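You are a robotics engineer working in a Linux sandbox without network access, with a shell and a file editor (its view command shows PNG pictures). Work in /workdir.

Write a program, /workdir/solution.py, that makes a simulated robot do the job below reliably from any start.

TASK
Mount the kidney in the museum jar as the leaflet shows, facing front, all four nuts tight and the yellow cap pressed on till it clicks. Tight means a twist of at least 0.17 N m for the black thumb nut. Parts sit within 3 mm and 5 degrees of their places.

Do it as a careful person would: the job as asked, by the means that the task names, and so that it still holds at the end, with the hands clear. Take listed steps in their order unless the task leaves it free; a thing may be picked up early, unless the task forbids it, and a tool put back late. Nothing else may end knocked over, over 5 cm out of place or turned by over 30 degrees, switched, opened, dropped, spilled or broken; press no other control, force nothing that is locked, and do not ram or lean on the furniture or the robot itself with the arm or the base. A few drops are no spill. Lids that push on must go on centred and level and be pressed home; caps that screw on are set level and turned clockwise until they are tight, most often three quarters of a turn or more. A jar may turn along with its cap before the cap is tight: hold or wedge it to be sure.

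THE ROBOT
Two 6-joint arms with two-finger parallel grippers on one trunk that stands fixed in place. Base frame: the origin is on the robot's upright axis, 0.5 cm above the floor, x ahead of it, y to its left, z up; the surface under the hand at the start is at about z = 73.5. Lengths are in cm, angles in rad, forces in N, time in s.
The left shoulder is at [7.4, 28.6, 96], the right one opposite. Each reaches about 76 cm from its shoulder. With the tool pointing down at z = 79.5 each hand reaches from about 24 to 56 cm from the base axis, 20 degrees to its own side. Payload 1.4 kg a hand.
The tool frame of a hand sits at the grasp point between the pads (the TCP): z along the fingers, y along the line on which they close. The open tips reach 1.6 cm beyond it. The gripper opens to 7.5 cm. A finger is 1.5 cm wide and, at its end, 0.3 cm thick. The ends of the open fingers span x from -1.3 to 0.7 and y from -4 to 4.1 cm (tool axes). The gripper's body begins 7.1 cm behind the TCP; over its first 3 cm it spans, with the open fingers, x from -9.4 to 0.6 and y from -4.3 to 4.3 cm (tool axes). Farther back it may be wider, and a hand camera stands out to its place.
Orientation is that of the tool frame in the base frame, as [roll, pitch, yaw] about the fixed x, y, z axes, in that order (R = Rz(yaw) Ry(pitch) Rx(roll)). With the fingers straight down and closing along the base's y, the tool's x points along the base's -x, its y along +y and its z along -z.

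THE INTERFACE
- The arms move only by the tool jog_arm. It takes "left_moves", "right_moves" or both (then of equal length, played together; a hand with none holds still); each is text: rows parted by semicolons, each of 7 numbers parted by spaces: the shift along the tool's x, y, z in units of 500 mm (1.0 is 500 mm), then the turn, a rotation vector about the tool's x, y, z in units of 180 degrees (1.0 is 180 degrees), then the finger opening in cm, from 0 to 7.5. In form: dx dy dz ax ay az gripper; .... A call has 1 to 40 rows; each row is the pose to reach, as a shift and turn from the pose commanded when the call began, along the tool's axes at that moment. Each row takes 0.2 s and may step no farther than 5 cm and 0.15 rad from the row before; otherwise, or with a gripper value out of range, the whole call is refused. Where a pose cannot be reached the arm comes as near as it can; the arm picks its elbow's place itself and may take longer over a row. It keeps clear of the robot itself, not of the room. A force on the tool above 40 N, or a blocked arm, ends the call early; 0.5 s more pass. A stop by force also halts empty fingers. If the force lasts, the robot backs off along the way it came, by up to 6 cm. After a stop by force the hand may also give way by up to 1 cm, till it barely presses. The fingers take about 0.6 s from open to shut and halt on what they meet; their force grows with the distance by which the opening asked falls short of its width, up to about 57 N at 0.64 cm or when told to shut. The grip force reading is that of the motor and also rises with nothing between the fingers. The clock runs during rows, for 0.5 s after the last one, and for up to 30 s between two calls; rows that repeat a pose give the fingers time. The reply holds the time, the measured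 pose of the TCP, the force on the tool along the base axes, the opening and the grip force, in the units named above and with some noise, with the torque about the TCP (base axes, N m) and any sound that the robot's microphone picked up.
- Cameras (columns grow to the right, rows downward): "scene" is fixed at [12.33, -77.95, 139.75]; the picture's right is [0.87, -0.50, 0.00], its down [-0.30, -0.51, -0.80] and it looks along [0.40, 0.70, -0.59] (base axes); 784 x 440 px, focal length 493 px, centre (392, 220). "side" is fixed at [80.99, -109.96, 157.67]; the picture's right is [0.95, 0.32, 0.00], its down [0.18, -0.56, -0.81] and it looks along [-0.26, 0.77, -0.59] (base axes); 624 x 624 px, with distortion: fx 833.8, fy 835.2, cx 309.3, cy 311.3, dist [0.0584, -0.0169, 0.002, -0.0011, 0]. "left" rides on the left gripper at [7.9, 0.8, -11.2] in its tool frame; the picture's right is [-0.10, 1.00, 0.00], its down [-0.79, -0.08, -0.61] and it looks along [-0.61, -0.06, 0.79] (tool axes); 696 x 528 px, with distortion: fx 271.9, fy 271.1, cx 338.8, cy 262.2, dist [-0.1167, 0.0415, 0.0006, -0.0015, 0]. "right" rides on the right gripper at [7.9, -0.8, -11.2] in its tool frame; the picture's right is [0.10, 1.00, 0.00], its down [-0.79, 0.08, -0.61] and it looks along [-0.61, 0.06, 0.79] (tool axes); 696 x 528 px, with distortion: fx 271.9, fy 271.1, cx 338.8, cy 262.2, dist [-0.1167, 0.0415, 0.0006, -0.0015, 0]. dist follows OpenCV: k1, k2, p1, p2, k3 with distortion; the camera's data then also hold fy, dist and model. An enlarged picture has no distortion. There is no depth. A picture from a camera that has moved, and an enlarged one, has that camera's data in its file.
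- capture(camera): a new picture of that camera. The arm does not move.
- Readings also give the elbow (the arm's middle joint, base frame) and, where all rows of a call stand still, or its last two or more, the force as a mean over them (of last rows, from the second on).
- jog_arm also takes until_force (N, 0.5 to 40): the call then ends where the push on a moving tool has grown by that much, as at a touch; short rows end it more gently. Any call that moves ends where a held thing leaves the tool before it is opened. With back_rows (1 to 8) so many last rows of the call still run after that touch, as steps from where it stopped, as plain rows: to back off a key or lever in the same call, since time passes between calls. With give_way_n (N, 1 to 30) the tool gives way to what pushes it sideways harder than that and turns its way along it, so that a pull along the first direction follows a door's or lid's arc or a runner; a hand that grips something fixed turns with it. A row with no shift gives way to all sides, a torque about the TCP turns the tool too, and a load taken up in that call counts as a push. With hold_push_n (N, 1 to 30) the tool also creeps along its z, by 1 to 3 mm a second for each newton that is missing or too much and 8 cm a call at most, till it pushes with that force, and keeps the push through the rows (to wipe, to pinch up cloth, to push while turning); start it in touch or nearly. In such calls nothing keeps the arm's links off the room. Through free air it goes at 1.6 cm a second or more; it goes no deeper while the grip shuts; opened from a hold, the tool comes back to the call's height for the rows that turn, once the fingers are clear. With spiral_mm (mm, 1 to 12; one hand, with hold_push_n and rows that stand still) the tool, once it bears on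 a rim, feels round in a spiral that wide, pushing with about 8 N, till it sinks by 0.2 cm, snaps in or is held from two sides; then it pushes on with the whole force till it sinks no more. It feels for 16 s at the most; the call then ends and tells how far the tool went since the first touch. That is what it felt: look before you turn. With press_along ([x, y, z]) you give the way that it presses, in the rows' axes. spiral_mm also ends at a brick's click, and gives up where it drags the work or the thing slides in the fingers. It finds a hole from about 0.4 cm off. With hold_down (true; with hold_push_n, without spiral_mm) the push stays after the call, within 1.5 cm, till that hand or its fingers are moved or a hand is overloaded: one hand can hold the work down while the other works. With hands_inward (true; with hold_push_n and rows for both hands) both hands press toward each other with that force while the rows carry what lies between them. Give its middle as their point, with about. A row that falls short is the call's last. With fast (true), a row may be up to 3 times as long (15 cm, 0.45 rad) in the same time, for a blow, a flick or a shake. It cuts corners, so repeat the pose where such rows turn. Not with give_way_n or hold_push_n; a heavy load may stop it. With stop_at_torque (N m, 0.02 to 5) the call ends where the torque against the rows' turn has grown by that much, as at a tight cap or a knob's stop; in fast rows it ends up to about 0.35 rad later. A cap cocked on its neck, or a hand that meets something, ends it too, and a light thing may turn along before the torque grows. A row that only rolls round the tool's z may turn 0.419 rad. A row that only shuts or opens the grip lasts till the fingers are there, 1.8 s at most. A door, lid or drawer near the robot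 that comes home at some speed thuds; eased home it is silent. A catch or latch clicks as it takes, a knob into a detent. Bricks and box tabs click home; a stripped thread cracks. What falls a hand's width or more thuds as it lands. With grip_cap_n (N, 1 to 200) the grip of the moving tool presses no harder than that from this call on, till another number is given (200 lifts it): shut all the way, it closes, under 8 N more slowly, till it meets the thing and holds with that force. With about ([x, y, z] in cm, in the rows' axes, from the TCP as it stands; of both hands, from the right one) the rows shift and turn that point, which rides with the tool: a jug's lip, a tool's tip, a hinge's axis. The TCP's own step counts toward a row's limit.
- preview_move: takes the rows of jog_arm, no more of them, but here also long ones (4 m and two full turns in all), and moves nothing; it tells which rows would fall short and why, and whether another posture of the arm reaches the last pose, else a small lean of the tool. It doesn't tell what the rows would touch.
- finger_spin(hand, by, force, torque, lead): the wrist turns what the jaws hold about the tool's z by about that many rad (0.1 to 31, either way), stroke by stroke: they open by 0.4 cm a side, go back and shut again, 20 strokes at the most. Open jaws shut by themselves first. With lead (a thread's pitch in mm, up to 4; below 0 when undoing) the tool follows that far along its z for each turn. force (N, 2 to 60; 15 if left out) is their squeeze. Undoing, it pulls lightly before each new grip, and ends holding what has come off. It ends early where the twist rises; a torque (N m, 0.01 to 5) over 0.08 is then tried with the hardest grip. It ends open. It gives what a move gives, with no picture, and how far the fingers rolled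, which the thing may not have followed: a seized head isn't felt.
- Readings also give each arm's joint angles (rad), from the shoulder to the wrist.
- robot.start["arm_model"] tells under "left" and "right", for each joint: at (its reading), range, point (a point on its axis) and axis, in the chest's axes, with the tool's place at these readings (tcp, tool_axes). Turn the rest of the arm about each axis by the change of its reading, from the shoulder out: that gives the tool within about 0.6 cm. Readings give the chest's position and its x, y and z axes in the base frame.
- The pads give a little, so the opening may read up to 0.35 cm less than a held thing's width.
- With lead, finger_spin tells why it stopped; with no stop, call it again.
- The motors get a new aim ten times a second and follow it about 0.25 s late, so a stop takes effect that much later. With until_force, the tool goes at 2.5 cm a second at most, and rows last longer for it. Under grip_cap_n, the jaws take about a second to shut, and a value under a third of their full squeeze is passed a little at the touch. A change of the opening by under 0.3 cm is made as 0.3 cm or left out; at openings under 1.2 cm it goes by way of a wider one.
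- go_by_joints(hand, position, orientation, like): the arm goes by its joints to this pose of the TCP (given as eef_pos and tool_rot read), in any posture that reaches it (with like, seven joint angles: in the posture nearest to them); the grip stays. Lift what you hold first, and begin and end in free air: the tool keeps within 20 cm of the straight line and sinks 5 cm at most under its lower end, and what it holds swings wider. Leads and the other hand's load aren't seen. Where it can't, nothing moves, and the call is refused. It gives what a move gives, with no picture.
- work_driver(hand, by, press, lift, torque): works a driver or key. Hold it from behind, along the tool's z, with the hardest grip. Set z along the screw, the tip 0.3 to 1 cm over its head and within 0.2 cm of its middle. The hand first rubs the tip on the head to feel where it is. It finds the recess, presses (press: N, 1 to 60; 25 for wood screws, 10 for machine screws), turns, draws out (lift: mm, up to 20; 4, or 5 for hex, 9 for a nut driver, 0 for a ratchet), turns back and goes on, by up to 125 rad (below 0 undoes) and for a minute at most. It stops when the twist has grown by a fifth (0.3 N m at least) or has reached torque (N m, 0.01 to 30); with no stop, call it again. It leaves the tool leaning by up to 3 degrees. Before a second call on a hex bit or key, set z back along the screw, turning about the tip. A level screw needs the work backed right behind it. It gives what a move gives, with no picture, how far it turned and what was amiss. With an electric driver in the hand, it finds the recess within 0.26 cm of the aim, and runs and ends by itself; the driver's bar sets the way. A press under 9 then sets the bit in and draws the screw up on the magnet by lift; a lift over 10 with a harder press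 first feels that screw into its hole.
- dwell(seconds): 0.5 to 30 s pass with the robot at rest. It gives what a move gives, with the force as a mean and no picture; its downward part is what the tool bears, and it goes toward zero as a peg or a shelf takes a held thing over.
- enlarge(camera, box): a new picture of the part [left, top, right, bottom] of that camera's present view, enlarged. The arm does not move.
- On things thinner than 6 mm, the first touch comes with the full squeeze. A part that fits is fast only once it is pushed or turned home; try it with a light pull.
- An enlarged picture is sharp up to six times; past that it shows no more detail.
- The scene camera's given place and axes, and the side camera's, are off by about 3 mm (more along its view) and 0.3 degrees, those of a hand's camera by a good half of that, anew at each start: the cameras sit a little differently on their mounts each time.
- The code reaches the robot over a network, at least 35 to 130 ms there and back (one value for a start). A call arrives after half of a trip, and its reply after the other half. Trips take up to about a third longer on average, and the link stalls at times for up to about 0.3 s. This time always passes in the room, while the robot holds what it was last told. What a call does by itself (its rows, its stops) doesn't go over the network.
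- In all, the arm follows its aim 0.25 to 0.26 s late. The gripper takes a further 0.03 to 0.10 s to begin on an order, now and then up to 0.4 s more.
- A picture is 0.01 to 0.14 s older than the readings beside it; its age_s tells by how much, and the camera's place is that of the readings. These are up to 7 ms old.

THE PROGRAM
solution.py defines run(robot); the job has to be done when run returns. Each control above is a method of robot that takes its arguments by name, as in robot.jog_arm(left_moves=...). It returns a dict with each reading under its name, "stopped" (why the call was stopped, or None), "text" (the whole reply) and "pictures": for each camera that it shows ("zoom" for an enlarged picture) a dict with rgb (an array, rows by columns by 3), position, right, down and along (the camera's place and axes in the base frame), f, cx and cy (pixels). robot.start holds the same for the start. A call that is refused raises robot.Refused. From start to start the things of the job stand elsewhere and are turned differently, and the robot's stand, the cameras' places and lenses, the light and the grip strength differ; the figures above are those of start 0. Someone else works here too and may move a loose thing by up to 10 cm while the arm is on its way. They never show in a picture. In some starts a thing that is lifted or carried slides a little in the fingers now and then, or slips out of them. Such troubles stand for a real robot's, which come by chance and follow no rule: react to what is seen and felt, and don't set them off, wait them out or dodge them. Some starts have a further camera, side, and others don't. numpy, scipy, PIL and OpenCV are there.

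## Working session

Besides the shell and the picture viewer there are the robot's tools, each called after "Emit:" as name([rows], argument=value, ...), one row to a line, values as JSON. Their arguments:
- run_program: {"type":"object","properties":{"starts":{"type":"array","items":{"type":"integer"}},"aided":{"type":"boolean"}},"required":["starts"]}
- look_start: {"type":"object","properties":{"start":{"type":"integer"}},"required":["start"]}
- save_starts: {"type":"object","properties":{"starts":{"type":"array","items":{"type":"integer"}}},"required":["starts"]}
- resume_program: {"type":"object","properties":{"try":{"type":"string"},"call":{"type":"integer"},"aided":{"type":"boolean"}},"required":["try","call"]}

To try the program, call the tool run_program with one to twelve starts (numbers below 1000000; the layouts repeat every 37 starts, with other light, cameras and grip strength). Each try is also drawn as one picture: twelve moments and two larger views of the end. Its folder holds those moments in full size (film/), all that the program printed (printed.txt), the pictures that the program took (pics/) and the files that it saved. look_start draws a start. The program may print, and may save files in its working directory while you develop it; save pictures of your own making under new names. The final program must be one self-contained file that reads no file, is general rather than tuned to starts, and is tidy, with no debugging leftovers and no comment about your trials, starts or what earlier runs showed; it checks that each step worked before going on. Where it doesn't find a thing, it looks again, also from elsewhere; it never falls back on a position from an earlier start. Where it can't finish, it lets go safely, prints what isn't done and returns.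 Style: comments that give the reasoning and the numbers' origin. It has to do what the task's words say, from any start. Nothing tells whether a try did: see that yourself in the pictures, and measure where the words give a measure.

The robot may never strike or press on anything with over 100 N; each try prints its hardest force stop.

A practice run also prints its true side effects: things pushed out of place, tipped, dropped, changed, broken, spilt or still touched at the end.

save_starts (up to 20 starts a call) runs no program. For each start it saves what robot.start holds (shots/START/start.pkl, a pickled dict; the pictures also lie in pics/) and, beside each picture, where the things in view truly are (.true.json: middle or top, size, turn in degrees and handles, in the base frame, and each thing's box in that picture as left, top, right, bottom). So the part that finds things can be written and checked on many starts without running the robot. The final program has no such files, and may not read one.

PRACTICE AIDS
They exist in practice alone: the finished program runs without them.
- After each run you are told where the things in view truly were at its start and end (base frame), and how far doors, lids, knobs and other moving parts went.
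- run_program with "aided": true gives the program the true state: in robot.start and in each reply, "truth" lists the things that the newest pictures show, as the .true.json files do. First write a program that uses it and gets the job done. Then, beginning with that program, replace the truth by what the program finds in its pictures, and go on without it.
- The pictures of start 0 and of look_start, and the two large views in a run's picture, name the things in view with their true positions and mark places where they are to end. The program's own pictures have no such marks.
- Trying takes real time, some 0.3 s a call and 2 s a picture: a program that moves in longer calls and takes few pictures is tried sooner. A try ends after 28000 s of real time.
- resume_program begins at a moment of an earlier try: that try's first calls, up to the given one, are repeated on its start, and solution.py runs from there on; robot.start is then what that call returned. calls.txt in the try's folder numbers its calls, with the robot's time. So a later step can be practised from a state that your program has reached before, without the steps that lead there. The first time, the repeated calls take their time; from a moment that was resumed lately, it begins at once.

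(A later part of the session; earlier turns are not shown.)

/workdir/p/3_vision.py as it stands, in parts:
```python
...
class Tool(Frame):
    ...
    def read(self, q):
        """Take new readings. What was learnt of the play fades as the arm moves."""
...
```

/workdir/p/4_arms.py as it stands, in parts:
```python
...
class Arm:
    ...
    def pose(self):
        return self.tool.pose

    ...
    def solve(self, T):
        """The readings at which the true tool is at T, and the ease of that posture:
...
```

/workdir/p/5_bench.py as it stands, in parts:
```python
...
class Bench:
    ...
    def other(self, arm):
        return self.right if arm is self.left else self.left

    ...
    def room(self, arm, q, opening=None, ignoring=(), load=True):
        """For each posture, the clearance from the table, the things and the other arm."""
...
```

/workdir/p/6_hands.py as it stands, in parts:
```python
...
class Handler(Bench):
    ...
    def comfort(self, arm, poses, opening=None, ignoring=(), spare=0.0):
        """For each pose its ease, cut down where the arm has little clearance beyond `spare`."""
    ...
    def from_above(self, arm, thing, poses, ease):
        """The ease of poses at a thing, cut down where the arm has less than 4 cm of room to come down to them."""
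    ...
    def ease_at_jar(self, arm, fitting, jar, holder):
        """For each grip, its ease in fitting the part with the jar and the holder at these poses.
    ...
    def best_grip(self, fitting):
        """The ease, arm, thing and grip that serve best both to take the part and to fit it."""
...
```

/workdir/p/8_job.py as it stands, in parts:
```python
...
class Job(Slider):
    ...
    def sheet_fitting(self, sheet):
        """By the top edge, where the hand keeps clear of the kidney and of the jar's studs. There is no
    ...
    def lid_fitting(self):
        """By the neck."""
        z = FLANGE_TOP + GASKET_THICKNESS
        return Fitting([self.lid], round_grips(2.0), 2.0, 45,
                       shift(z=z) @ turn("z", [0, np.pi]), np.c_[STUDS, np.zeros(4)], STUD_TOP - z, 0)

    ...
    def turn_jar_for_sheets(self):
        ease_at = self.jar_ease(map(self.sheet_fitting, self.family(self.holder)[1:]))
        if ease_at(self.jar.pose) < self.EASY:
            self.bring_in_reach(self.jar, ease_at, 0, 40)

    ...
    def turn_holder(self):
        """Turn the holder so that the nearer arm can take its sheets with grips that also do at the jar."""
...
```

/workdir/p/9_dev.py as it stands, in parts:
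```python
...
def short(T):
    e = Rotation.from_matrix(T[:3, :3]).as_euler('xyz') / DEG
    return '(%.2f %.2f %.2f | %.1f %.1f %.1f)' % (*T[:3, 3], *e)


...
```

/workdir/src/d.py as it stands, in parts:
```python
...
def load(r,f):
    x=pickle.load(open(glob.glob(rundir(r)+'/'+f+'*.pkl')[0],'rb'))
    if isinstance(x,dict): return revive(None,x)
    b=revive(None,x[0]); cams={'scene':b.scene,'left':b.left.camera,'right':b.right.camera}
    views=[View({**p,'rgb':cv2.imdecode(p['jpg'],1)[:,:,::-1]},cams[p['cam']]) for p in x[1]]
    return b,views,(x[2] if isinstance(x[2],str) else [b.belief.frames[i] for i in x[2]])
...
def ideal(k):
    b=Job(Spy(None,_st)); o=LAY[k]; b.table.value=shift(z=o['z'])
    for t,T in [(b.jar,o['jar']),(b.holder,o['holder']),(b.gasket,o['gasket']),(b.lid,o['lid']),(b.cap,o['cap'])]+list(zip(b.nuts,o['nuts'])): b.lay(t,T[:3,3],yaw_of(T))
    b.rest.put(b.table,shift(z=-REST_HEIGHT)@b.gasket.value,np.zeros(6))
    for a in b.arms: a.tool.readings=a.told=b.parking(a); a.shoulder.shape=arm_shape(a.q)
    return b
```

Emit:
run_program(starts=[12,16,17,18,21,22,23,25])

```text
start 12: the program ran to its end; ended at 451 s after 415 calls; force stops 0; side effects: none; picture: runs/041_start12/film.png
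truly, at the start (base frame, cm): blue backing plate middle [67.2, 10.8, 79.7], turned -82.0 degrees; kidney mount middle [60.2, 9.9, 79.7], turned -82.0 degrees; red fibre gasket middle [41.3, 19.0, 74.9], turned -108.0 degrees; clear jar lid middle [47.4, -32.7, 74.7], turned 79.0 degrees; black thumb nut middle [30.9, -13.2, 74.0], turned -36.0 degrees; black thumb nut middle [34.8, -19.4, 74.0], turned 64.0 degrees; black thumb nut middle [39.6, -18.9, 74.0], turned 159.0 degrees; black thumb nut middle [37.5, -25.9, 74.0], turned -46.0 degrees; yellow filler cap middle [33.0, -38.9, 74.1], turned -37.0 degrees; museum jar middle [50.8, -7.3, 81.7], turned -102.0 degrees; gasket rest middle [41.3, 19.0, 74.0], turned -108.0 degrees
truly, at the end (base frame, cm): blue backing plate middle [51.8, -7.3, 81.1], turned -91.0 degrees; kidney mount middle [49.2, -7.3, 81.1], turned -91.0 degrees; red fibre gasket middle [49.9, -7.2, 87.5], turned -91.0 degrees; clear jar lid middle [49.9, -7.2, 89.1], turned 89.0 degrees; black thumb nut middle [30.9, -13.2, 74.0], turned -36.0 degrees; black thumb nut middle [34.8, -19.4, 74.0], turned 64.0 degrees; black thumb nut middle [39.6, -18.9, 74.0], turned 159.0 degrees; black thumb nut middle [37.5, -25.9, 74.0], turned -46.0 degrees; yellow filler cap middle [33.0, -38.9, 74.1], turned -37.0 degrees; museum jar middle [49.8, -7.2, 81.7], turned -91.0 degrees; plate holder middle [62.5, 9.8, 75.0], turned -71.0 degrees; gasket rest middle [41.3, 19.0, 74.0], turned -108.0 degrees; leaflet middle [74.1, -40.0, 86.6], turned -114.0 degrees

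start 16: the program ran to its end; ended at 372 s after 301 calls; force stops 0; side effects: none; picture: runs/041_start16/film.png
truly, at the start (base frame, cm): blue backing plate middle [66.9, 26.4, 80.3], turned -75.0 degrees; kidney mount middle [60.1, 24.6, 80.3], turned -75.0 degrees; red fibre gasket middle [44.0, 21.8, 75.5], turned -93.0 degrees; clear jar lid middle [57.0, -23.7, 75.3], turned 91.0 degrees; black thumb nut middle [47.1, -19.2, 74.6], turned 151.0 degrees; black thumb nut middle [32.3, -21.9, 74.6], turned 40.0 degrees; black thumb nut middle [39.9, -9.1, 74.6], turned 87.0 degrees; black thumb nut middle [38.9, -20.3, 74.6], turned -24.0 degrees; yellow filler cap middle [32.0, -16.8, 74.7], turned -97.0 degrees; molar tooth middle [54.1, -58.0, 77.2], turned -93.0 degrees; gasket rest middle [44.0, 21.8, 74.6], turned -93.0 degrees; incisor tooth middle [53.9, -63.8, 77.5], turned -93.0 degrees; premolar tooth middle [53.6, -69.6, 77.3], turned -93.0 degrees; canine tooth middle [60.7, -58.3, 77.7], turned -93.0 degrees
truly, at the end (base frame, cm): blue backing plate middle [53.1, 1.4, 81.7], turned -93.0 degrees; kidney mount middle [50.5, 1.6, 81.7], turned -93.0 degrees; red fibre gasket middle [51.2, 1.5, 88.1], turned -93.0 degrees; clear jar lid middle [51.2, 1.6, 89.7], turned 87.0 degrees; black thumb nut middle [47.1, -19.2, 74.6], turned 151.0 degrees; black thumb nut middle [32.3, -21.9, 74.6], turned 40.0 degrees; black thumb nut middle [39.9, -9.1, 74.6], turned 87.0 degrees; black thumb nut middle [38.9, -20.3, 74.6], turned -24.0 degrees; yellow filler cap middle [32.0, -16.8, 74.7], turned -97.0 degrees; museum jar middle [51.1, 1.5, 82.2], turned -93.0 degrees; gasket rest middle [44.0, 21.8, 74.6], turned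 -93.0 degrees; plate holder middle [63.1, 24.8, 75.6], turned -64.0 degrees; leaflet middle [91.9, -14.1, 87.2], turned -102.0 degrees

start 17: the program ran to its end; ended at 453 s after 408 calls; force stops 0; side effects: none; picture: runs/041_start17/film.png
truly, at the start (base frame, cm): blue backing plate middle [66.9, 23.0, 80.6], turned -105.0 degrees; kidney mount middle [60.1, 24.7, 80.6], turned -105.0 degrees; red fibre gasket middle [37.3, 25.6, 75.8], turned -87.0 degrees; clear jar lid middle [67.8, -24.1, 75.6], turned -80.0 degrees; black thumb nut middle [33.9, -16.2, 74.9], turned -3.0 degrees; black thumb nut middle [38.7, -23.1, 74.9], turned -123.0 degrees; black thumb nut middle [34.1, -3.6, 74.9], turned 28.0 degrees; black thumb nut middle [33.3, -10.6, 74.9], turned -27.0 degrees; yellow filler cap middle [41.3, -30.4, 75.0], turned 134.0 degrees; gasket rest middle [37.3, 25.6, 74.9], turned -87.0 degrees; museum jar middle [51.2, 2.0, 82.5], turned -85.0 degrees
truly, at the end (base frame, cm): blue backing plate middle [53.2, 2.1, 82.0], turned -85.0 degrees; kidney mount middle [50.6, 2.0, 82.0], turned -85.0 degrees; red fibre gasket middle [51.2, 2.0, 88.4], turned -85.0 degrees; clear jar lid middle [51.3, 2.1, 90.0], turned -85.0 degrees; black thumb nut middle [33.9, -16.2, 74.9], turned -3.0 degrees; black thumb nut middle [38.7, -23.1, 74.9], turned -123.0 degrees; black thumb nut middle [34.1, -3.6, 74.9], turned 28.0 degrees; black thumb nut middle [33.3, -10.6, 74.9], turned -27.0 degrees; yellow filler cap middle [41.3, -30.4, 75.0], turned 134.0 degrees; museum jar middle [51.2, 2.0, 82.5], turned -85.0 degrees; gasket rest middle [37.3, 25.6, 74.9], turned -87.0 degrees; plate holder middle [63.4, 23.9, 75.9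], turned -105.0 degrees

start 18: the program ran to its end; ended at 341 s after 291 calls; force stops 0; side effects: none; picture: runs/041_start18/film.png
truly, at the start (base frame, cm): blue backing plate middle [67.7, 11.7, 80.5], turned -75.0 degrees; kidney mount middle [60.9, 9.8, 80.5], turned -75.0 degrees; red fibre gasket middle [42.1, 13.2, 75.7], turned -107.0 degrees; clear jar lid middle [37.7, -6.7, 75.5], turned -104.0 degrees; black thumb nut middle [45.4, -31.3, 74.8], turned 156.0 degrees; black thumb nut middle [29.2, -28.4, 74.8], turned -9.0 degrees; black thumb nut middle [47.0, -20.6, 74.8], turned -39.0 degrees; black thumb nut middle [52.5, -26.2, 74.8], turned 15.0 degrees; yellow filler cap middle [37.6, -24.5, 74.9], turned -173.0 degrees; molar tooth middle [44.3, -66.5, 77.4], turned -103.0 degrees; incisor tooth middle [43.0, -72.2, 77.7], turned -103.0 degrees; canine tooth middle [50.8, -68.0, 78.0], turned -103.0 degrees; gasket rest middle [42.1, 13.2, 74.8], turned -107.0 degrees; premolar tooth middle [41.7, -77.8, 77.6], turned -103.0 degrees; molar tooth middle [49.4, -73.7, 77.4], turned -103.0 degrees; tooth holder middle [45.6, -75.7, 75.9], turned -103.0 degrees
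truly, at the end (base frame, cm): blue backing plate middle [53.4, -7.5, 81.9], turned -91.0 degrees; kidney mount middle [50.8, -7.4, 81.9], turned -91.0 degrees; red fibre gasket middle [51.4, -7.5, 88.3], turned -91.0 degrees; clear jar lid middle [51.5, -7.4, 89.9], turned -91.0 degrees; black thumb nut middle [45.4, -31.3, 74.8], turned 156.0 degrees; black thumb nut middle [29.2, -28.4, 74.8], turned -9.0 degrees; black thumb nut middle [47.0, -20.6, 74.8], turned -39.0 degrees; black thumb nut middle [52.5, -26.2, 74.8], turned 15.0 degrees; yellow filler cap middle [37.6, -24.5, 74.9], turned -173.0 degrees; museum jar middle [51.4, -7.5, 82.5], turned -91.0 degrees; gasket rest middle [42.1, 13.2, 74.8], turned -107.0 degrees; plate holder middle [64.0, 10.7, 75.8], turned -74.0 degrees; leaflet middle [79.7, -40.0, 87.4], turned -94.0 degrees

start 21: the program ran to its end; ended at 434 s after 397 calls; force stops 0; side effects: none; picture: runs/041_start21/film.png
truly, at the start (base frame, cm): blue backing plate middle [60.5, 16.8, 80.8], turned -110.0 degrees; kidney mount middle [53.9, 19.2, 80.8], turned -110.0 degrees; red fibre gasket middle [39.5, 17.6, 76.0], turned -67.0 degrees; clear jar lid middle [59.6, -32.0, 75.8], turned 46.0 degrees; black thumb nut middle [52.2, -18.5, 75.1], turned -1.0 degrees; black thumb nut middle [37.7, -28.7, 75.1], turned 17.0 degrees; black thumb nut middle [42.0, -13.8, 75.1], turned 31.0 degrees; black thumb nut middle [35.4, -19.9, 75.1], turned 14.0 degrees; yellow filler cap middle [46.0, -37.9, 75.2], turned -43.0 degrees; gasket rest middle [39.5, 17.6, 75.1], turned -67.0 degrees; museum jar middle [54.1, -3.3, 82.8], turned -86.0 degrees; plate holder middle [57.1, 18.0, 76.1], turned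 -110.0 degrees
truly, at the end (base frame, cm): blue backing plate middle [56.0, -3.2, 82.2], turned -86.0 degrees; kidney mount middle [53.5, -3.4, 82.2], turned -86.0 degrees; red fibre gasket middle [54.2, -3.3, 88.6], turned -86.0 degrees; clear jar lid middle [54.2, -3.2, 90.2], turned 94.0 degrees; black thumb nut middle [52.2, -18.5, 75.1], turned -1.0 degrees; black thumb nut middle [37.7, -28.7, 75.1], turned 17.0 degrees; black thumb nut middle [42.0, -13.8, 75.1], turned 31.0 degrees; black thumb nut middle [35.4, -19.9, 75.1], turned 14.0 degrees; yellow filler cap middle [46.0, -37.9, 75.2], turned -43.0 degrees; museum jar middle [54.1, -3.3, 82.8], turned -86.0 degrees; plate holder middle [57.7, 18.4, 76.1], turned -109.0 degrees; gasket rest middle [39.5, 17.6, 75.1], turned -67.0 degrees; leaflet middle [93.7, -12.1, 87.7], turned -80.0 degrees

start 22: the program did not end by itself; ended at 38 s after 44 calls; force stops 0; side effects: none; picture: runs/041_start22/film.png
truly, at the start (base frame, cm): blue backing plate middle [67.1, 21.2, 79.8], turned -76.0 degrees; kidney mount middle [60.2, 19.6, 79.8], turned -76.0 degrees; red fibre gasket middle [41.3, 18.9, 75.0], turned -88.0 degrees; clear jar lid middle [61.8, -30.6, 74.8], turned -17.0 degrees; black thumb nut middle [41.1, -12.1, 74.1], turned 68.0 degrees; black thumb nut middle [37.7, -21.2, 74.1], turned 13.0 degrees; black thumb nut middle [49.5, -19.5, 74.1], turned -10.0 degrees; black thumb nut middle [43.3, -20.6, 74.1], turned 11.0 degrees; yellow filler cap middle [42.6, -28.5, 74.2], turned -29.0 degrees; museum jar middle [55.9, -4.0, 81.7], turned -92.0 degrees; gasket rest middle [41.3, 18.9, 74.1], turned -88.0 degrees
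truly, at the end (base frame, cm): blue backing plate middle [67.1, 21.2, 79.8], turned -76.0 degrees; kidney mount middle [60.2, 19.6, 79.8], turned -76.0 degrees; red fibre gasket middle [41.3, 18.9, 75.0], turned -88.0 degrees; clear jar lid middle [61.8, -30.6, 74.8], turned -17.0 degrees; black thumb nut middle [41.1, -12.1, 74.1], turned 68.0 degrees; black thumb nut middle [37.7, -21.2, 74.1], turned 13.0 degrees; black thumb nut middle [49.5, -19.5, 74.1], turned -10.0 degrees; black thumb nut middle [43.3, -20.6, 74.1], turned 11.0 degrees; yellow filler cap middle [42.6, -28.5, 74.2], turned -29.0 degrees; gasket rest middle [41.3, 18.9, 74.1], turned -88.0 degrees

start 23: the program ran to its end; ended at 373 s after 405 calls; force stops 0; side effects: none; picture: runs/041_start23/film.png
truly, at the start (base frame, cm): blue backing plate middle [70.4, 12.3, 79.4], turned -79.0 degrees; kidney mount middle [63.4, 10.9, 79.4], turned -79.0 degrees; red fibre gasket middle [41.8, 16.8, 74.6], turned -87.0 degrees; clear jar lid middle [70.5, -9.5, 74.4], turned 175.0 degrees; black thumb nut middle [33.1, -24.6, 73.7], turned -29.0 degrees; black thumb nut middle [39.9, -36.8, 73.7], turned -15.0 degrees; black thumb nut middle [39.4, -18.7, 73.7], turned 3.0 degrees; black thumb nut middle [54.0, -25.0, 73.7], turned -49.0 degrees; yellow filler cap middle [34.5, -45.8, 73.8], turned -17.0 degrees; museum jar middle [53.3, -11.0, 81.4], turned -96.0 degrees; gasket rest middle [41.8, 16.8, 73.7], turned -87.0 degrees
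truly, at the end (base frame, cm): blue backing plate middle [55.3, -11.2, 80.8], turned -97.0 degrees; kidney mount middle [52.7, -10.9, 80.8], turned -97.0 degrees; red fibre gasket middle [53.4, -10.9, 87.2], turned -97.0 degrees; clear jar lid middle [70.5, -9.5, 74.4], turned 175.0 degrees; black thumb nut middle [33.1, -24.6, 73.7], turned -29.0 degrees; black thumb nut middle [39.9, -36.8, 73.7], turned -15.0 degrees; black thumb nut middle [39.4, -18.7, 73.7], turned 3.0 degrees; black thumb nut middle [54.0, -25.0, 73.7], turned -49.0 degrees; yellow filler cap middle [34.5, -45.8, 73.8], turned -17.0 degrees; gasket rest middle [41.8, 16.8, 73.7], turned -87.0 degrees; museum jar middle [53.3, -11.0, 81.4], turned -97.0 degrees
Mishap: neither hand can bring the lid to the jar
Mishap: neither hand can bring the lid to the jar
Mishap: neither hand can bring the lid to the jar
Mishap: neither hand can bring the lid to the jar
Mishap: neither hand can bring the lid to the jar
FAILED the lid on the gasket

start 25: the program ran to its end; ended at 389 s after 331 calls; force stops 0; side effects: none; picture: runs/041_start25/film.png
truly, at the start (base frame, cm): blue backing plate middle [59.1, 38.9, 80.8], turned -69.0 degrees; kidney mount middle [52.5, 36.3, 80.7], turned -69.0 degrees; red fibre gasket middle [33.2, 39.1, 76.0], turned -59.0 degrees; clear jar lid middle [61.5, -12.0, 75.8], turned 169.0 degrees; black thumb nut middle [33.9, -0.4, 75.1], turned 14.0 degrees; black thumb nut middle [39.1, -9.2, 75.1], turned 35.0 degrees; black thumb nut middle [31.7, 5.7, 75.1], turned 134.0 degrees; black thumb nut middle [49.2, -15.5, 75.1], turned -147.0 degrees; yellow filler cap middle [49.6, -24.9, 75.2], turned -57.0 degrees; gasket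 rest middle [33.2, 39.1, 75.1], turned -59.0 degrees; molar tooth middle [63.9, -44.5, 77.7], turned -81.0 degrees; incisor tooth middle [64.9, -50.3, 78.0], turned -81.0 degrees; premolar tooth middle [65.8, -56.0, 77.8], turned -81.0 degrees
truly, at the end (base frame, cm): blue backing plate middle [50.9, 13.4, 82.2], turned -81.0 degrees; kidney mount middle [48.4, 12.9, 82.2], turned -81.0 degrees; red fibre gasket middle [48.9, 13.1, 88.6], turned -81.0 degrees; clear jar lid middle [48.9, 13.1, 90.2], turned -81.0 degrees; black thumb nut middle [33.9, -0.4, 75.1], turned 14.0 degrees; black thumb nut middle [39.1, -9.2, 75.1], turned 35.0 degrees; black thumb nut middle [31.7, 5.7, 75.1], turned 134.0 degrees; black thumb nut middle [49.2, -15.5, 75.1], turned -147.0 degrees; yellow filler cap middle [49.6, -24.9, 75.2], turned -57.0 degrees; museum jar middle [49.0, 13.1, 82.7], turned -81.0 degrees; plate holder middle [55.7, 37.3, 76.1], turned -61.0 degrees; gasket rest middle [33.2, 39.1, 75.1], turned -59.0 degrees; leaflet middle [91.6, 5.2, 87.6], turned -91.0 degrees
```

```bash
cd /workdir; cat runs/041_start22/printed.txt | tail -20; cut -c1-200 runs/041_start22/log.txt | tail -20; tail -3 runs/041_start22/calls.txt; echo; ./L 041.23 'STEP 7' 'zzzz' 200 | head -60; free -m
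```

```text
[8 8s] guess 1.2s gasket l(42 20) r(41 21) s(41 19) r(41 26) l(42 25) r(39 17) r(44 17)
[12 11s] o001 0.4s l:0.93 r:0.95 s:0.98 gasket (41.30 18.88 1.40 | -0.0 0.0 -87.9) d0.55
[12 12s] guess 1.7s holder l(63 20) r(63 20) s(64 20) s(60 23) r(83 -7) s(83 -7) l(66 14)
[16 17s] o002 0.8s l:0.91/0.96/0.71 r:0.88/0.93/0.66 s:0.78/0.95/0.62 holder (63.57 20.28 -0.00 | 0.0 -0.0 -76.6) d0.45; blue p (-0.02 3.64 0.78 | 0.1 0.0 -0.2) d0.05; kidney (-0.02 -2.39 0.78 | 1.5 0
[16 20s] guess 3.1s jar r(55 -5) l(55 -3) s(55 -6) l(56 -8) s(56 -9) l(29 -17) l(25 -9)
[20 24s] o003 0.5s l:0.80 r:0.83 s:0.74 jar (55.87 -4.05 0.00 | 0.0 0.0 -92.3) d0.72
[20 28s] guess 4.3s lid s(62 -30) l(62 -31) r(40 3) r(62 -31) r(38 0) l(40 4) s(41 3)
[24 37s] o004 1.7s l:0.84 r:0.89 s:0.94 lid (61.76 -30.61 0.00 | 0.0 -0.0 -16.7) d0.15
[24 42s] guess 4.7s cap l(42 -28) r(42 -28) r(89 -6) s(42 -29) s(89 -6) s(85 -4) r(97 -11)
[28 46s] o005 0.9s l:0.96 r:0.98 s:0.97 cap (42.65 -28.49 0.00 | 0.0 0.0 180.0) d0.35
[28 52s] guess 6.2s nut r(49 -19) r(43 -20) r(37 -21) r(41 -12) l(49 -19) l(37 -20) l(43 -20)
[32 56s] o006 0.8s l:0.88 r:0.89 s:0.96 nut (49.48 -19.44 -0.00 | -0.0 0.0 180.0) d0.26
[32 64s] guess 7.4s nut r(43 -20) r(37 -21) r(41 -12) l(37 -20) l(43 -20) l(41 -11) s(41 -13)
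[36 68s] o007 0.7s l:0.87 r:0.86 s:0.95 nut (43.38 -20.51 -0.00 | -0.0 0.0 -180.0) d0.21
[36 73s] guess 4.9s nut r(37 -21) r(41 -12) l(38 -20) l(41 -11) s(41 -13) s(38 -21) l(43 21)
[40 78s] o008 0.7s l:0.87 r:0.81 s:0.94 nut (37.83 -21.05 0.00 | -0.0 0.0 180.0) d0.25
[40 84s] guess 6.0s nut r(41 -12) l(41 -11) s(41 -13) l(43 21) s(83 -22) r(84 -22) r(43 21)
[44 89s] o009 0.7s l:0.88 r:0.89 s:0.96 nut (41.17 -11.91 0.00 | -0.0 0.0 -180.0) d0.33
[44 89s] ===== STEP 2 the blue plate in the rear groove clock 37.9
[44 89s] CHECKPOINT 02
42 38.0 s enlarge
43 38.1 s enlarge
44 38.2 s enlarge

[273 371s] ===== STEP 7 the lid on the gasket clock 300.3
[273 371s] grip left -25.613857637535645 (0.39 0.00 2.92 | 180.0 20.0 0.0)
[273 371s] TROUBLE neither hand can bring the lid to the jar
[280 377s] o034 0.4s l:0.92 r:0.92 s:0.90 holder (66.63 11.25 0.00 | 0.0 -0.0 -71.0) d0.33
[284 381s] o035 0.6s l:0.78/0.95 r:0.78/0.94 s:0.76/0.94 jar (53.33 -11.00 0.00 | -0.0 0.0 -96.5) d0.07; gasket (-0.08 0.08 14.01 | -0.0 0.0 0.0) d0.00
[288 383s] o036 0.3s l:0.85 r:0.78 s:0.85 lid (70.57 -9.57 0.00 | 0.0 -0.0 -5.0) d0.01
[290 385s] o037 0.1s s:0.97 cap (34.52 -45.89 0.00 | -0.0 0.0 180.0) d0.00
[294 387s] o038 0.4s l:0.86 r:0.86 s:0.96 nut (39.43 -18.78 -0.00 | -0.0 0.0 180.0) d0.02
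[298 390s] o039 0.3s l:0.82 r:0.88 s:0.92 nut (54.09 -25.08 -0.00 | -0.0 0.0 180.0) d0.02
[302 392s] o040 0.2s l:0.85 r:0.86 s:0.95 nut (39.92 -36.92 0.00 | 0.0 0.0 180.0) d0.02
[306 395s] o041 0.2s l:0.83 r:0.75 s:0.96 nut (33.18 -24.68 -0.00 | 0.0 0.0 180.0) d0.02
[306 395s] grip left -25.601926485661423 (0.39 0.00 2.92 | 180.0 20.0 0.0)
[306 395s] TROUBLE neither hand can bring the lid to the jar
[313 399s] o042 0.3s l:0.92 r:0.93 s:0.90 holder (66.58 11.31 -0.00 | 0.0 -0.0 -70.9) d0.00
[317 402s] o043 0.6s l:0.79/0.96 r:0.77/0.93 s:0.75/0.95 jar (53.34 -10.99 0.00 | -0.0 0.0 -96.5) d0.02; gasket (-0.08 0.08 14.01 | -0.1 0.0 0.0) d0.00
[321 405s] o044 0.3s l:0.85 r:0.81 s:0.84 lid (70.56 -9.55 0.00 | 0.0 -0.0 -5.0) d0.01
[323 407s] o045 0.2s s:0.97 cap (34.52 -45.89 0.00 | -0.0 0.0 180.0) d0.00
[327 409s] o046 0.2s l:0.86 r:0.85 s:0.96 nut (39.41 -18.78 0.00 | -0.0 0.0 -180.0) d0.01
[331 411s] o047 0.3s l:0.86 r:0.89 s:0.92 nut (54.07 -25.07 -0.00 | -0.0 0.0 180.0) d0.01
[335 414s] o048 0.2s l:0.84 r:0.85 s:0.96 nut (39.92 -36.91 0.00 | 0.0 0.0 180.0) d0.00
[339 416s] o049 0.2s l:0.83 r:0.79 s:0.96 nut (33.17 -24.67 -0.00 | 0.0 0.0 180.0) d0.00
[339 416s] grip left -25.599936819477946 (0.39 0.00 2.92 | 180.0 20.0 0.0)
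[339 416s] TROUBLE neither hand can bring the lid to the jar
[346 420s] o050 0.3s l:0.91 r:0.92 s:0.90 holder (66.57 11.32 -0.00 | 0.0 -0.0 -70.9) d0.00
[350 423s] o051 0.7s l:0.77/0.95 r:0.77/0.94 s:0.77/0.95 jar (53.35 -10.98 0.00 | -0.0 0.0 -96.5) d0.02; gasket (-0.08 0.08 14.01 | -0.1 0.0 0.0) d0.00
[354 426s] o052 0.3s l:0.86 r:0.80 s:0.85 lid (70.57 -9.53 0.00 | 0.0 -0.0 -5.0) d0.01
[356 428s] o053 0.1s s:0.97 cap (34.53 -45.87 0.00 | -0.0 0.0 180.0) d0.00
[360 430s] o054 0.2s l:0.86 r:0.84 s:0.96 nut (39.43 -18.76 0.00 | -0.0 0.0 180.0) d0.01
[364 432s] o055 0.2s l:0.84 r:0.89 s:0.91 nut (54.08 -25.05 -0.00 | -0.0 0.0 180.0) d0.00
[368 435s] o056 0.2s l:0.84 r:0.86 s:0.96 nut (39.94 -36.90 0.00 | 0.0 0.0 -180.0) d0.01
[372 437s] o057 0.2s l:0.83 r:0.83 s:0.96 nut (33.19 -24.67 -0.00 | 0.0 0.0 -180.0) d0.01
[372 437s] grip left -25.595861328975587 (0.39 0.00 2.92 | 180.0 20.0 0.0)
[372 437s] TROUBLE neither hand can bring the lid to the jar
[379 442s] o058 0.3s l:0.91 r:0.92 s:0.90 holder (66.59 11.32 -0.00 | 0.0 -0.0 -70.9) d0.01
[383 445s] o059 0.7s l:0.77/0.95 r:0.78/0.94 s:0.76/0.95 jar (53.36 -11.00 0.00 | -0.0 0.0 -96.5) d0.01; gasket (-0.08 0.08 14.01 | -0.1 0.0 0.0) d0.00
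[387 448s] o060 0.3s l:0.86 r:0.82 s:0.84 lid (70.59 -9.55 0.00 | 0.0 -0.0 -5.0) d0.01
[389 449s] o061 0.1s s:0.97 cap (34.55 -45.87 0.00 | -0.0 0.0 180.0) d0.00
[393 451s] o062 0.2s l:0.87 r:0.85 s:0.96 nut (39.44 -18.77 0.00 | -0.0 0.0 180.0) d0.00
[397 454s] o063 0.2s l:0.83 r:0.89 s:0.92 nut (54.09 -25.05 -0.00 | -0.0 0.0 180.0) d0.00
[401 456s] o064 0.2s l:0.83 r:0.86 s:0.96 nut (39.95 -36.90 0.00 | 0.0 0.0 -180.0) d0.00
[405 458s] o065 0.2s l:0.83 r:0.85 s:0.96 nut (33.20 -24.67 -0.00 | 0.0 0.0 -180.0) d0.01
[405 458s] grip left -25.600566909875496 (0.39 0.00 2.92 | 180.0 20.0 0.0)
[405 458s] TROUBLE neither hand can bring the lid to the jar
               total        used        free      shared  buff/cache   available
Mem:            3984         352        3252          13         607        3632
Swap:              0           0           0
```

```bash
cd /workdir && cat src/plan.py; cat pl; cat > /tmp/a.py <<'E'
exec(open('/workdir/src/d.py').read())
import resource,tracemalloc
b=load('041.22','cp_02')
def rss(): return resource.getrusage(resource.RUSAGE_SELF).ru_maxrss/1024
print(rss())
b.slide=lambda *a: (_ for _ in ()).throw(KeyboardInterrupt())
t=time.time()
f=b.sheet_fitting(b.plate); print(len(f.grips), rss(), b.best_grip(f)[0], rss(), time.time()-t)
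try: b.turn_jar_for_sheets()
except KeyboardInterrupt: pass
print(rss(), time.time()-t)
try: b.turn_holder()
except KeyboardInterrupt: pass
print(rss(), time.time()-t)
E
python3 /tmp/a.py; dmesg 2>/dev/null | tail -3
```

```text
exec(open('/workdir/src/d.py').read())
if len(sys.argv)>3: LOGF=open('/dev/null','w')
rng=np.random.default_rng(0)
def fake(self,thing,step,arm,grip,w,ap):
    thing.value=slid(thing.value,step+rng.normal(size=3)*[.25,.25,.02]); out.append('%s%s%.0f'%(thing.name[0]+arm.side[0],'+-'[int(grip[0,3]<0)]+'%.1f:'%w,np.arccos(-grip[2,2])/DEG))
Slider.slide=fake
def off(b,t): s=gap(b.homes[t],t.pose); return '(%.1f %3.0f)'%(norm(s[:2]),s[5]/DEG)
def fit(b,f):
    e,a,t,g=b.best_grip(f)
    if e<=.1: out.append('FAIL')
    else:
        f1=replace(f,grips=g[None]); out.append('%s%.0f:%.1f/%.1f'%(a.side[0],np.arccos(-g[2,2])/DEG,b.ease_of_taking(a,t,f1)[0],b.ease_at_jar(a,f1,b.jar.pose,b.holder.pose)[0]))
        q=a.solve(shift(z=3.5)@t.pose@g)[0]
        if not b.route(a,q): out.append('NOWAY1')
        a.tool.readings=q; t.put(a.tool,inv(g),np.zeros(6)); a.held=t
        ease=np.min([b.comfort(a,b.over(a,f.seats,f.entry+1.5)),b.comfort(a,b.over(a,f.seats,f.free),spare=-.6)],0); seat=f.seats[ease.argmax()]
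        if not b.route(a,a.solve(b.over(a,seat,f.entry+1.5))[0]): out.append('NOWAY2')
        r=b.room(a,a.solve(b.over(a,seat,f.free))[0],f.width+.65,[b.other(a)],load=False)
        if r<.1 and t is not b.gasket: out.append('ROOM%.2f:'%r)
        a.tool.readings=b.parking(a); a.held=None
    t.put(b.jar,shift(z=f.rest)@f.seats[0],np.zeros(6)); return t
for k in map(int,sys.argv[1:]):
    b=ideal(k); b.homes={t:t.pose for t in (b.jar,b.holder)}; out=['%2d'%k]; t0=time.time()
    b.fit=lambda f: fit(b,f)
    out.append('H'); b.fit_sheet(b.plate); b.fit_sheet(b.mount); out.append(off(b,b.holder))
    try: b.put_back(b.holder)
    except Trouble: out.append('FAIL')
    out.append(off(b,b.holder)); out.append('J'+off(b,b.jar)); b.turn_jar_for_closing(); out.append(off(b,b.jar)); fit(b,b.gasket_fitting()); fit(b,b.lid_fitting()); out.append('|')
    if os.environ.get('Q'): print(' '.join(out),'%.0fs'%(time.time()-t0),flush=True); continue
    for s in STUDS:
        n=fit(b,b.nut_fitting(s)); out[-1]=out[-1].split(':')[0]
        try: a,l,h=b.plan_stroke(n); out[-1]+='%s%.0f'%(a.side[0].upper(),np.ptp(h)/DEG)
        except Trouble: out.append('FAIL')
        n.value=shift(z=-.48)@n.value
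    fit(b,b.cap_fitting())
    print(' '.join(out),'%.0fs'%(time.time()-t0),flush=True)
#!/bin/bash
export OMP_NUM_THREADS=1; cd /workdir; (timeout 560 python3 src/plan.py $(seq 0 18) > /tmp/a.txt 2>&1 & timeout 560 python3 src/plan.py $(seq 19 36) > /tmp/b.txt 2>&1; wait); cat /tmp/a.txt /tmp/b.txt | sed 's/(0.0 *-\?0)//g'
87.48046875
136 129.6328125 -9.483891201377368 129.6328125 0.12462282180786133
131.8046875 0.48325276374816895
[44 9s] plan holder -1.0285374148611837 2.184099375786938 (array([ 2.,  0., 12.]), 'left', '(-5.64 -2.97 3.13 | -180.0 55.0 -139.0)')
1175.94921875 8.589355707168579
```

View /workdir/runs/041_start23/film.png

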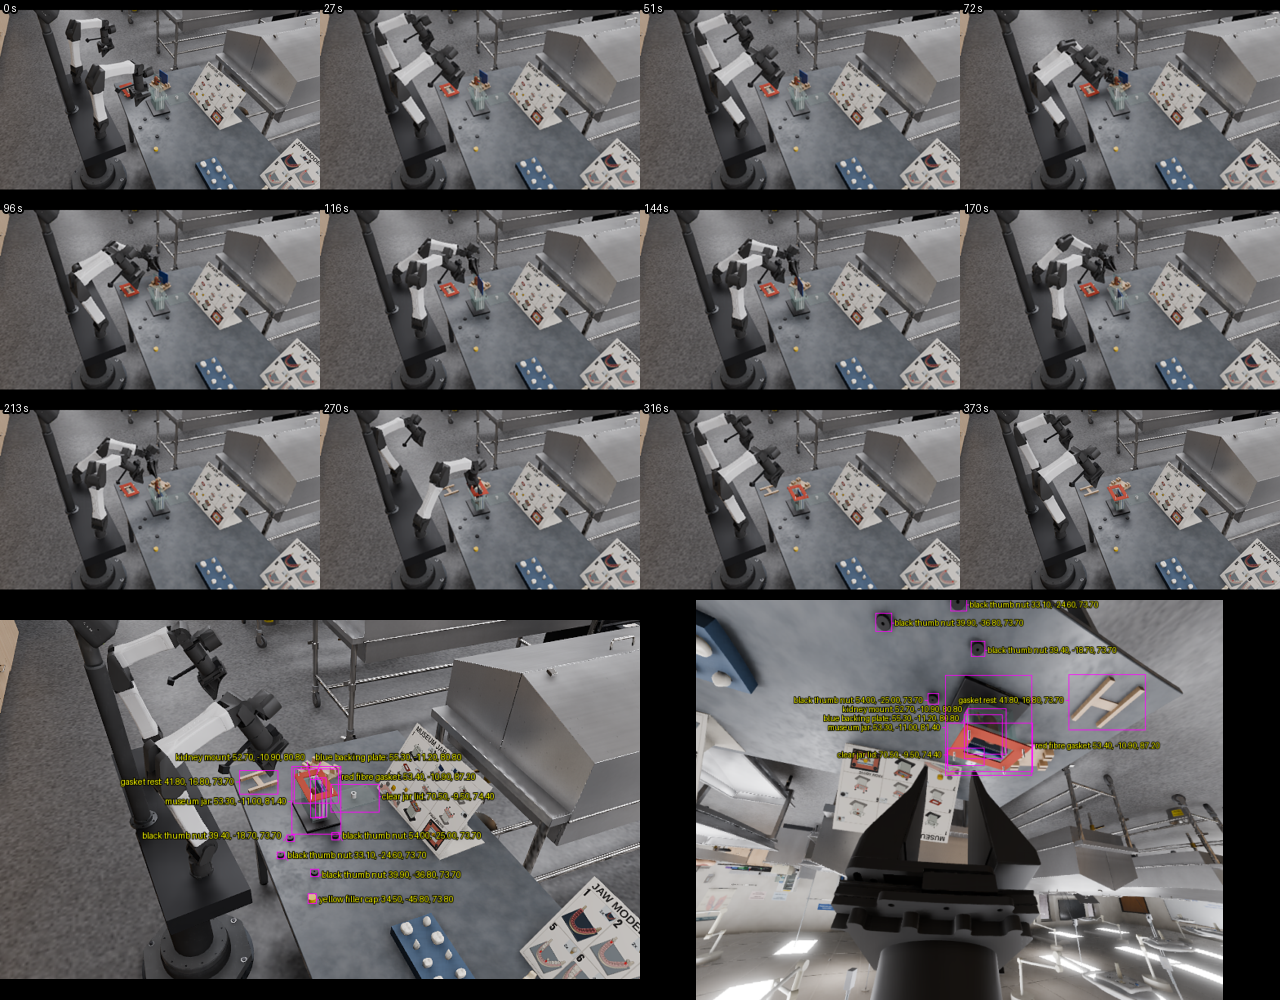

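```bash
cd /workdir && cat > /tmp/a.py <<'E'
exec(open('/workdir/src/d.py').read())
for b in load('041.23','cp_07'), ideal(23):
  f=b.lid_fitting()
  print(short(b.lid.pose), short(b.jar.pose), short(b.holder.pose))
  for arm in b.arms:
    poses=b.lid.pose@f.grips
    kin=arm.solve(poses)[1]; com=b.comfort(arm,poses,f.width+b.SPARE,[b.lid],0.1); fa=b.from_above(arm,b.lid,poses,com.copy()); aj=b.ease_at_jar(arm,f,b.jar.pose,b.holder.pose)
    print(arm.side,kin.max(),com.max(),fa.max(),np.minimum(fa,aj).max(), np.minimum(com,aj).max())
    for i in np.argsort(-com)[:6]:
        q=arm.solve(poses[i])[0]
        print('  ',short(f.grips[i]),np.array([kin[i],com[i],fa[i],aj[i]]),q,[(t.name[:3],round(float(b.room(arm,q,3.8,[u for u in (*b.things,b.table,b.other(arm)) if u is not t],load=False)),2)) for t in (b.jar,b.gasket,b.holder)])
E
python3 /tmp/a.py; sed -n 1,140p p/5_bench.py
```

```text
(70.63 -9.62 73.09 | 0.0 -0.0 -5.0) (53.40 -11.03 73.09 | -0.0 0.0 -96.5) (66.95 11.34 73.09 | 0.0 -0.0 -71.7)
left -1.838760622364802 -1.838760622364802 -1.838760622364802 -3.028098831576493 -3.028098831576493
   (-0.77 0.45 2.46 | 180.0 60.0 150.0) [ -1.84  -1.84  -1.84 -12.39] [-0.55  1.65 -1.33  0.15 -0.05  0.05] [('jar', -1.91), ('gas', -1.98), ('hol', -0.59)]
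   (-0.81 0.36 2.46 | 180.0 60.0 156.0) [-1.84 -1.84 -1.84 -9.87] [-0.58  1.65 -1.33  0.15  0.06 -0.01] [('jar', -2.97), ('gas', -3.04), ('hol', -0.59)]
   (-0.72 0.52 2.46 | 180.0 60.0 144.0) [ -2.03  -2.03  -2.03 -14.  ] [-0.53  1.65 -1.33  0.15 -0.16  0.12] [('jar', -0.82), ('gas', -0.9), ('hol', -0.57)]
   (-0.85 0.28 2.46 | 180.0 60.0 162.0) [-2.04 -2.04 -2.04 -7.23] [-0.6   1.65 -1.33  0.16  0.17 -0.08] [('jar', -3.48), ('gas', -3.32), ('hol', -0.57)]
   (-0.66 0.60 2.46 | 180.0 60.0 138.0) [ -2.41  -2.41  -2.41 -11.66] [-0.51  1.65 -1.33  0.17 -0.27  0.18] [('jar', -0.55), ('gas', -0.55), ('hol', -0.55)]
   (-0.87 0.19 2.46 | -180.0 60.0 168.0) [-2.44 -2.44 -2.44 -4.64] [-0.62  1.64 -1.33  0.18  0.28 -0.14] [('jar', -3.45), ('gas', -3.35), ('hol', -0.55)]
right 3.8739323581382905 -0.3062531893472342 -0.3062531893472342 -0.3062531893472342 -0.3062531893472342
   (-0.55 -0.61 2.58 | 180.0 52.0 -132.0) [-0.31 -0.31 -0.31  1.5 ] [ 0.22  1.6  -1.32  0.51  0.42 -0.37] [('jar', -0.05), ('gas', 1.16), ('hol', 1.42)]
   (-0.63 -0.46 2.63 | -180.0 48.0 -144.0) [-0.31 -0.31 -0.31 -2.78] [ 0.26  1.58 -1.32  0.54  0.21 -0.21] [('jar', -0.68), ('gas', 0.76), ('hol', 2.5)]
   (-0.84 0.18 2.52 | -180.0 56.0 168.0) [-0.31 -0.31 -0.31  7.06] [ 0.42  1.61 -1.32  0.49 -0.57  0.44] [('jar', -2.47), ('gas', -2.72), ('hol', 0.36)]
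   (-0.77 -0.08 2.63 | -180.0 48.0 -174.0) [-0.36 -0.36 -0.44  1.68] [ 0.35  1.58 -1.32  0.55 -0.24  0.21] [('jar', -3.88), ('gas', -0.63), ('hol', 2.5)]
   (-0.81 0.09 2.58 | 180.0 52.0 174.0) [-0.42 -0.42 -0.44  6.04] [ 0.39  1.6  -1.32  0.53 -0.44  0.37] [('jar', -3.45), ('gas', -1.82), ('hol', 1.43)]
   (-0.85 0.28 2.46 | 180.0 60.0 162.0) [-0.6  -0.6  -0.6   7.26] [ 0.45  1.63 -1.32  0.46 -0.7   0.5 ] [('jar', -3.7), ('gas', -3.28), ('hol', -0.69)]
(70.50 -9.50 73.00 | 0.0 0.0 175.0) (53.30 -11.00 73.00 | 0.0 0.0 -96.0) (66.87 11.61 73.00 | 0.0 0.0 -79.0)
left -2.7302480542511276 -2.7302480542511276 -2.7302480542511276 -3.842331769628508 -3.842331769628508
   (0.81 -0.36 2.46 | 180.0 60.0 -24.0) [ -2.73  -2.73  -2.73 -10.54] [-0.56  1.65 -1.34  0.19  0.05 -0.03] [('jar', -2.55), ('gas', -0.49), ('hol', -0.49)]
   (0.77 -0.45 2.46 | 180.0 60.0 -30.0) [ -2.75  -2.75  -2.75 -13.05] [-0.54  1.65 -1.34  0.19 -0.06  0.04] [('jar', -1.5), ('gas', -0.49), ('hol', -0.49)]
   (0.85 -0.28 2.46 | 180.0 60.0 -18.0) [-2.91 -2.91 -2.91 -7.92] [-0.58  1.65 -1.34  0.19  0.16 -0.09] [('jar', -3.38), ('gas', -0.48), ('hol', -0.48)]
   (0.72 -0.52 2.46 | 180.0 60.0 -36.0) [ -2.96  -2.96  -2.96 -14.55] [-0.52  1.64 -1.34  0.2  -0.17  0.1 ] [('jar', -0.99), ('gas', -0.48), ('hol', -0.48)]
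   (0.87 -0.19 2.46 | 180.0 60.0 -12.0) [-3.28 -3.28 -3.28 -5.33] [-0.6   1.64 -1.34  0.21  0.26 -0.16] [('jar', -3.36), ('gas', -0.46), ('hol', -0.46)]
   (0.66 -0.60 2.46 | 180.0 60.0 -42.0) [ -3.36  -3.36  -3.36 -12.16] [-0.5   1.64 -1.34  0.21 -0.28  0.17] [('jar', -0.45), ('gas', -0.45), ('hol', -0.45)]
right 5.1490039592888905 0.7285262822018765 0.4589339600161324 0.4589339600161324 0.4731975929534826
   (0.58 0.52 2.63 | 180.0 48.0 42.0) [0.73 0.73 0.   0.13] [ 0.25  1.41 -0.99  0.33  0.29 -0.27] [('jar', 0.73), ('gas', 2.49), ('hol', 2.49)]
   (0.48 0.66 2.58 | 180.0 52.0 54.0) [0.47 0.47 0.46 4.76] [ 0.21  1.45 -1.06  0.36  0.5  -0.44] [('jar', 0.52), ('gas', 1.42), ('hol', 1.42)]
   (0.43 0.74 2.52 | -180.0 56.0 60.0) [0.45 0.45 0.45 6.31] [ 0.18  1.48 -1.07  0.32  0.62 -0.5 ] [('jar', 0.35), ('gas', 0.35), ('hol', 0.35)]
   (0.52 0.58 2.63 | 180.0 48.0 48.0) [0.12 0.12 0.   2.35] [ 0.24  1.5  -1.2   0.47  0.38 -0.36] [('jar', 1.01), ('gas', 2.49), ('hol', 2.49)]
   (0.82 -0.26 2.52 | 180.0 56.0 -18.0) [-0.36 -0.36 -0.36  7.81] [ 0.44  1.6  -1.34  0.5  -0.67  0.56] [('jar', -2.52), ('gas', 0.36), ('hol', 0.36)]
   (0.80 -0.17 2.58 | 180.0 52.0 -12.0) [-0.36 -0.36 -0.36  7.7 ] [ 0.42  1.59 -1.34  0.53 -0.54  0.49] [('jar', -1.6), ('gas', 1.42), ('hol', 1.42)]
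# ---------------------------------------------------------------------------
# The bench: both arms, the things, and the ways between them.
# ---------------------------------------------------------------------------

def box_distance(points, boxes):
    """From each point to the nearest of some boxes; below zero inside one."""
    beyond = np.abs(points[..., None, :] - boxes.mean(2)) - (boxes[:, :, 1] - boxes[:, :, 0]) / 2
    return (norm(beyond.clip(0, None)) + beyond.max(-1).clip(None, 0)).min(-1)


def found(fits):
    """Whether the fits of a thing in several views, best first, show that it is where it is believed to be."""
    return len(fits) > 0 and (fits[0] > 0.7 or np.mean(fits[:2]) > 0.55)


class Bench:
    AMPLE = 6.0        # clearances aren't worked out beyond this

    def __init__(self, robot):
        self.robot = robot
        self.belief = belief = Belief()
        self.table = Frame(belief, shift(z=73.8), None, [0, 0, 0.9, 0, 0, 0])
        self.scene = Camera(robot, belief, "scene", None, np.eye(4), [0.3, 0.3, 0.5, 0.005, 0.005, 0.005])
        self.arms = self.left, self.right = [Arm(robot, belief, side, self.on_reply) for side in ("left", "right")]
        self.jar = Thing(belief, "jar", jar_shape())
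        self.holder = Thing(belief, "holder", holder_shape())
        self.plate = Thing(belief, "blue plate", plate_shape())
        self.mount = Thing(belief, "kidney mount", mount_shape())
        self.gasket = Thing(belief, "gasket", gasket_shape())
        self.rest = Thing(belief, "gasket rest", rest_shape())
        self.lid = Thing(belief, "lid", lid_shape())
        self.cap = Thing(belief, "cap", cap_shape())
        self.nuts = [Thing(belief, "nut", nut_shape()) for _ in STUDS]
        self.things = [f for f in belief.frames if isinstance(f, Thing)]
        # The two sheets stand loosely in the holder's slots.
        self.plate.put(self.holder, shift(0, 3.6, 0.78), [0.2, 0.07, 0, 0.02, 0, 0.008])
        self.mount.put(self.holder, shift(0, -2.37, 0.78) @ turn("x", 0.025), [0.2, 0.07, 0, 0.025, 0, 0.008])
        self.heard = ""

    def on_reply(self, reply):
        for arm in self.arms:
            arm.take(reply)
        self.heard += reply["text"]

    def other(self, arm):
        return self.right if arm is self.left else self.left

    def family(self, thing):
        """A thing and what rides on it."""
        return [t for t in self.things if t.known and thing in t.chain()]

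    def group(self, thing):
        """The family of the thing that bears this one, or else its own."""
        return self.family(thing.parent if thing.parent in self.things else thing)

    # -- Room to move -------------------------------------------------------

    def room(self, arm, q, opening=None, ignoring=(), load=True):
        """For each posture, the clearance from the table, the things and the other arm."""
        middles, radii = arm.balls(q, opening, load)
        clear = np.full(middles.shape[:-1], self.AMPLE) + radii
        # Ignoring the table excuses only the fingers and their load, which are points.
        clear = np.minimum(clear, middles[..., 2] - self.table.pose[2, 3] + 9 * (radii == 0) * (self.table in ignoring))
        for thing in self.things:
            if thing.known and thing not in ignoring and thing is not arm.held:
                local, boxes = apply(inv(thing.pose), middles), thing.shape.boxes
                bounds = np.array([np.c_[boxes.min((0, 2)), boxes.max((0, 2))]])
                near = box_distance(local, bounds) < clear
                clear[near] = np.minimum(clear[near], box_distance(local[near], boxes))
        clear = (clear - radii).min(-1)
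        other = self.other(arm)
        return clear if other in ignoring else np.minimum(clear, self.apart(arm, q, other.q))

    def apart(self, arm, q, others):
        """The clearance between the arms, less the 3 cm that the robot wants between its own parts."""
        sets = []
        for a, postures in (arm, q), (self.other(arm), np.atleast_2d(others)):
            middles, radii = a.balls(postures, 7.5, load=False)
            keep = (radii > 0) | (np.arange(len(radii)) % 11 == 0)
            sets.append((middles[..., keep, :], radii[keep]))
        (mine, radii), (theirs, their_radii) = sets
        distance = cdist(mine.reshape(-1, 3), theirs.reshape(-1, 3)) - np.tile(their_radii, len(theirs))
        return (distance.min(1).reshape(mine.shape[:-1]) - radii).min(-1) - 3

    def route(self, arm, goal):
        """A short way to a posture that keeps 2 cm clear: straight, else by raised or drawn-in
        postures, else by paths that branch out at random from both ends."""
        def detours(q, scatter):
            T = arm.pose_at(q)
            inward, back = unit((arm.shoulder.pose - T)[:2, 3]), -unit(T[:2, 2])
            poses = [nudge(shift(*aside, up) @ T, scatter * self.belief.random.normal(size=6) * np.repeat([1, 0.08], 3))
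                     for aside in ((0, 0), 3 * back, 7 * inward, 16 * inward) for up in (0, 5, 11, 18, 26)]
            postures, ease = arm.solve(np.array(poses[1:]))
            return [p for p in postures[ease > 0.3] if self.room(arm, p) > 2] + [self.parking(arm)]

        def length(a, b):
            return np.abs(a - b) @ [40, 40, 30, 15, 12, 5]      # about the lever of each joint

        def free(a, b):
            key = a.tobytes() + b.tobytes()
            if key not in tried:
                along = np.linspace(0, 1, int(length(a, b) / 2.5) + 3)
                clear = self.room(arm, a + along[:, None] * (b - a))
                # Near an end that is itself close to something, it is enough not to come closer.
                needed = np.minimum(clear[0] + along * length(a, b) / 16, clear[-1] + (1 - along) * length(a, b) / 16)
                tried[key] = (clear > np.minimum(needed - 0.3, 2)).all()
            return tried[key]

        def open_path(path):
            return all(map(free, path, path[1:]))

        tried, starts, ends = {}, [[arm.q]], [[goal]]
        for scatter in [0] + [3] * 7:
            for paths in starts, ends:
                paths[:] = filter(open_path, paths)
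                path = paths[self.belief.random.integers(len(paths))]
                paths += [path + [q] for q in detours(path[-1], scatter)]
            ways = sorted(((a + b[::-1], a, b) for a in starts for b in ends), key=lambda w: sum(map(length, w[0], w[0][1:])))
            budget = len(tried) + 200
            for way, a, b in ways:
                if len(tried) < budget and open_path(a) and open_path(b) and free(a[-1], b[-1]):
                    return way[1:]
        return None

    def travel(self, arm, T, later=()):
        """Through free air to T. The other arm makes way for that and for the poses that come later."""
        postures, ease = arm.solve(np.array([T, *later]))
        if ease[0] < 0.02:
            raise Trouble(f"the {arm.side} arm can't reach there")
        other = self.other(arm)
        way = self.apart(arm, postures, other.q).min() > 2 and self.route(arm, postures[0])
        if not way:
            self.park(other)
            way = self.route(arm, postures[0])
        if not way:
            raise Trouble(f"there is no clear way for the {arm.side} arm")
        arm.follow(way, 2.5 if arm.held else 4.0)

    def parking(self, arm):
        T = shift(31, 42 * arm.outward, 105) @ leaning(25 * DEG * arm.outward, 35 * DEG)
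```

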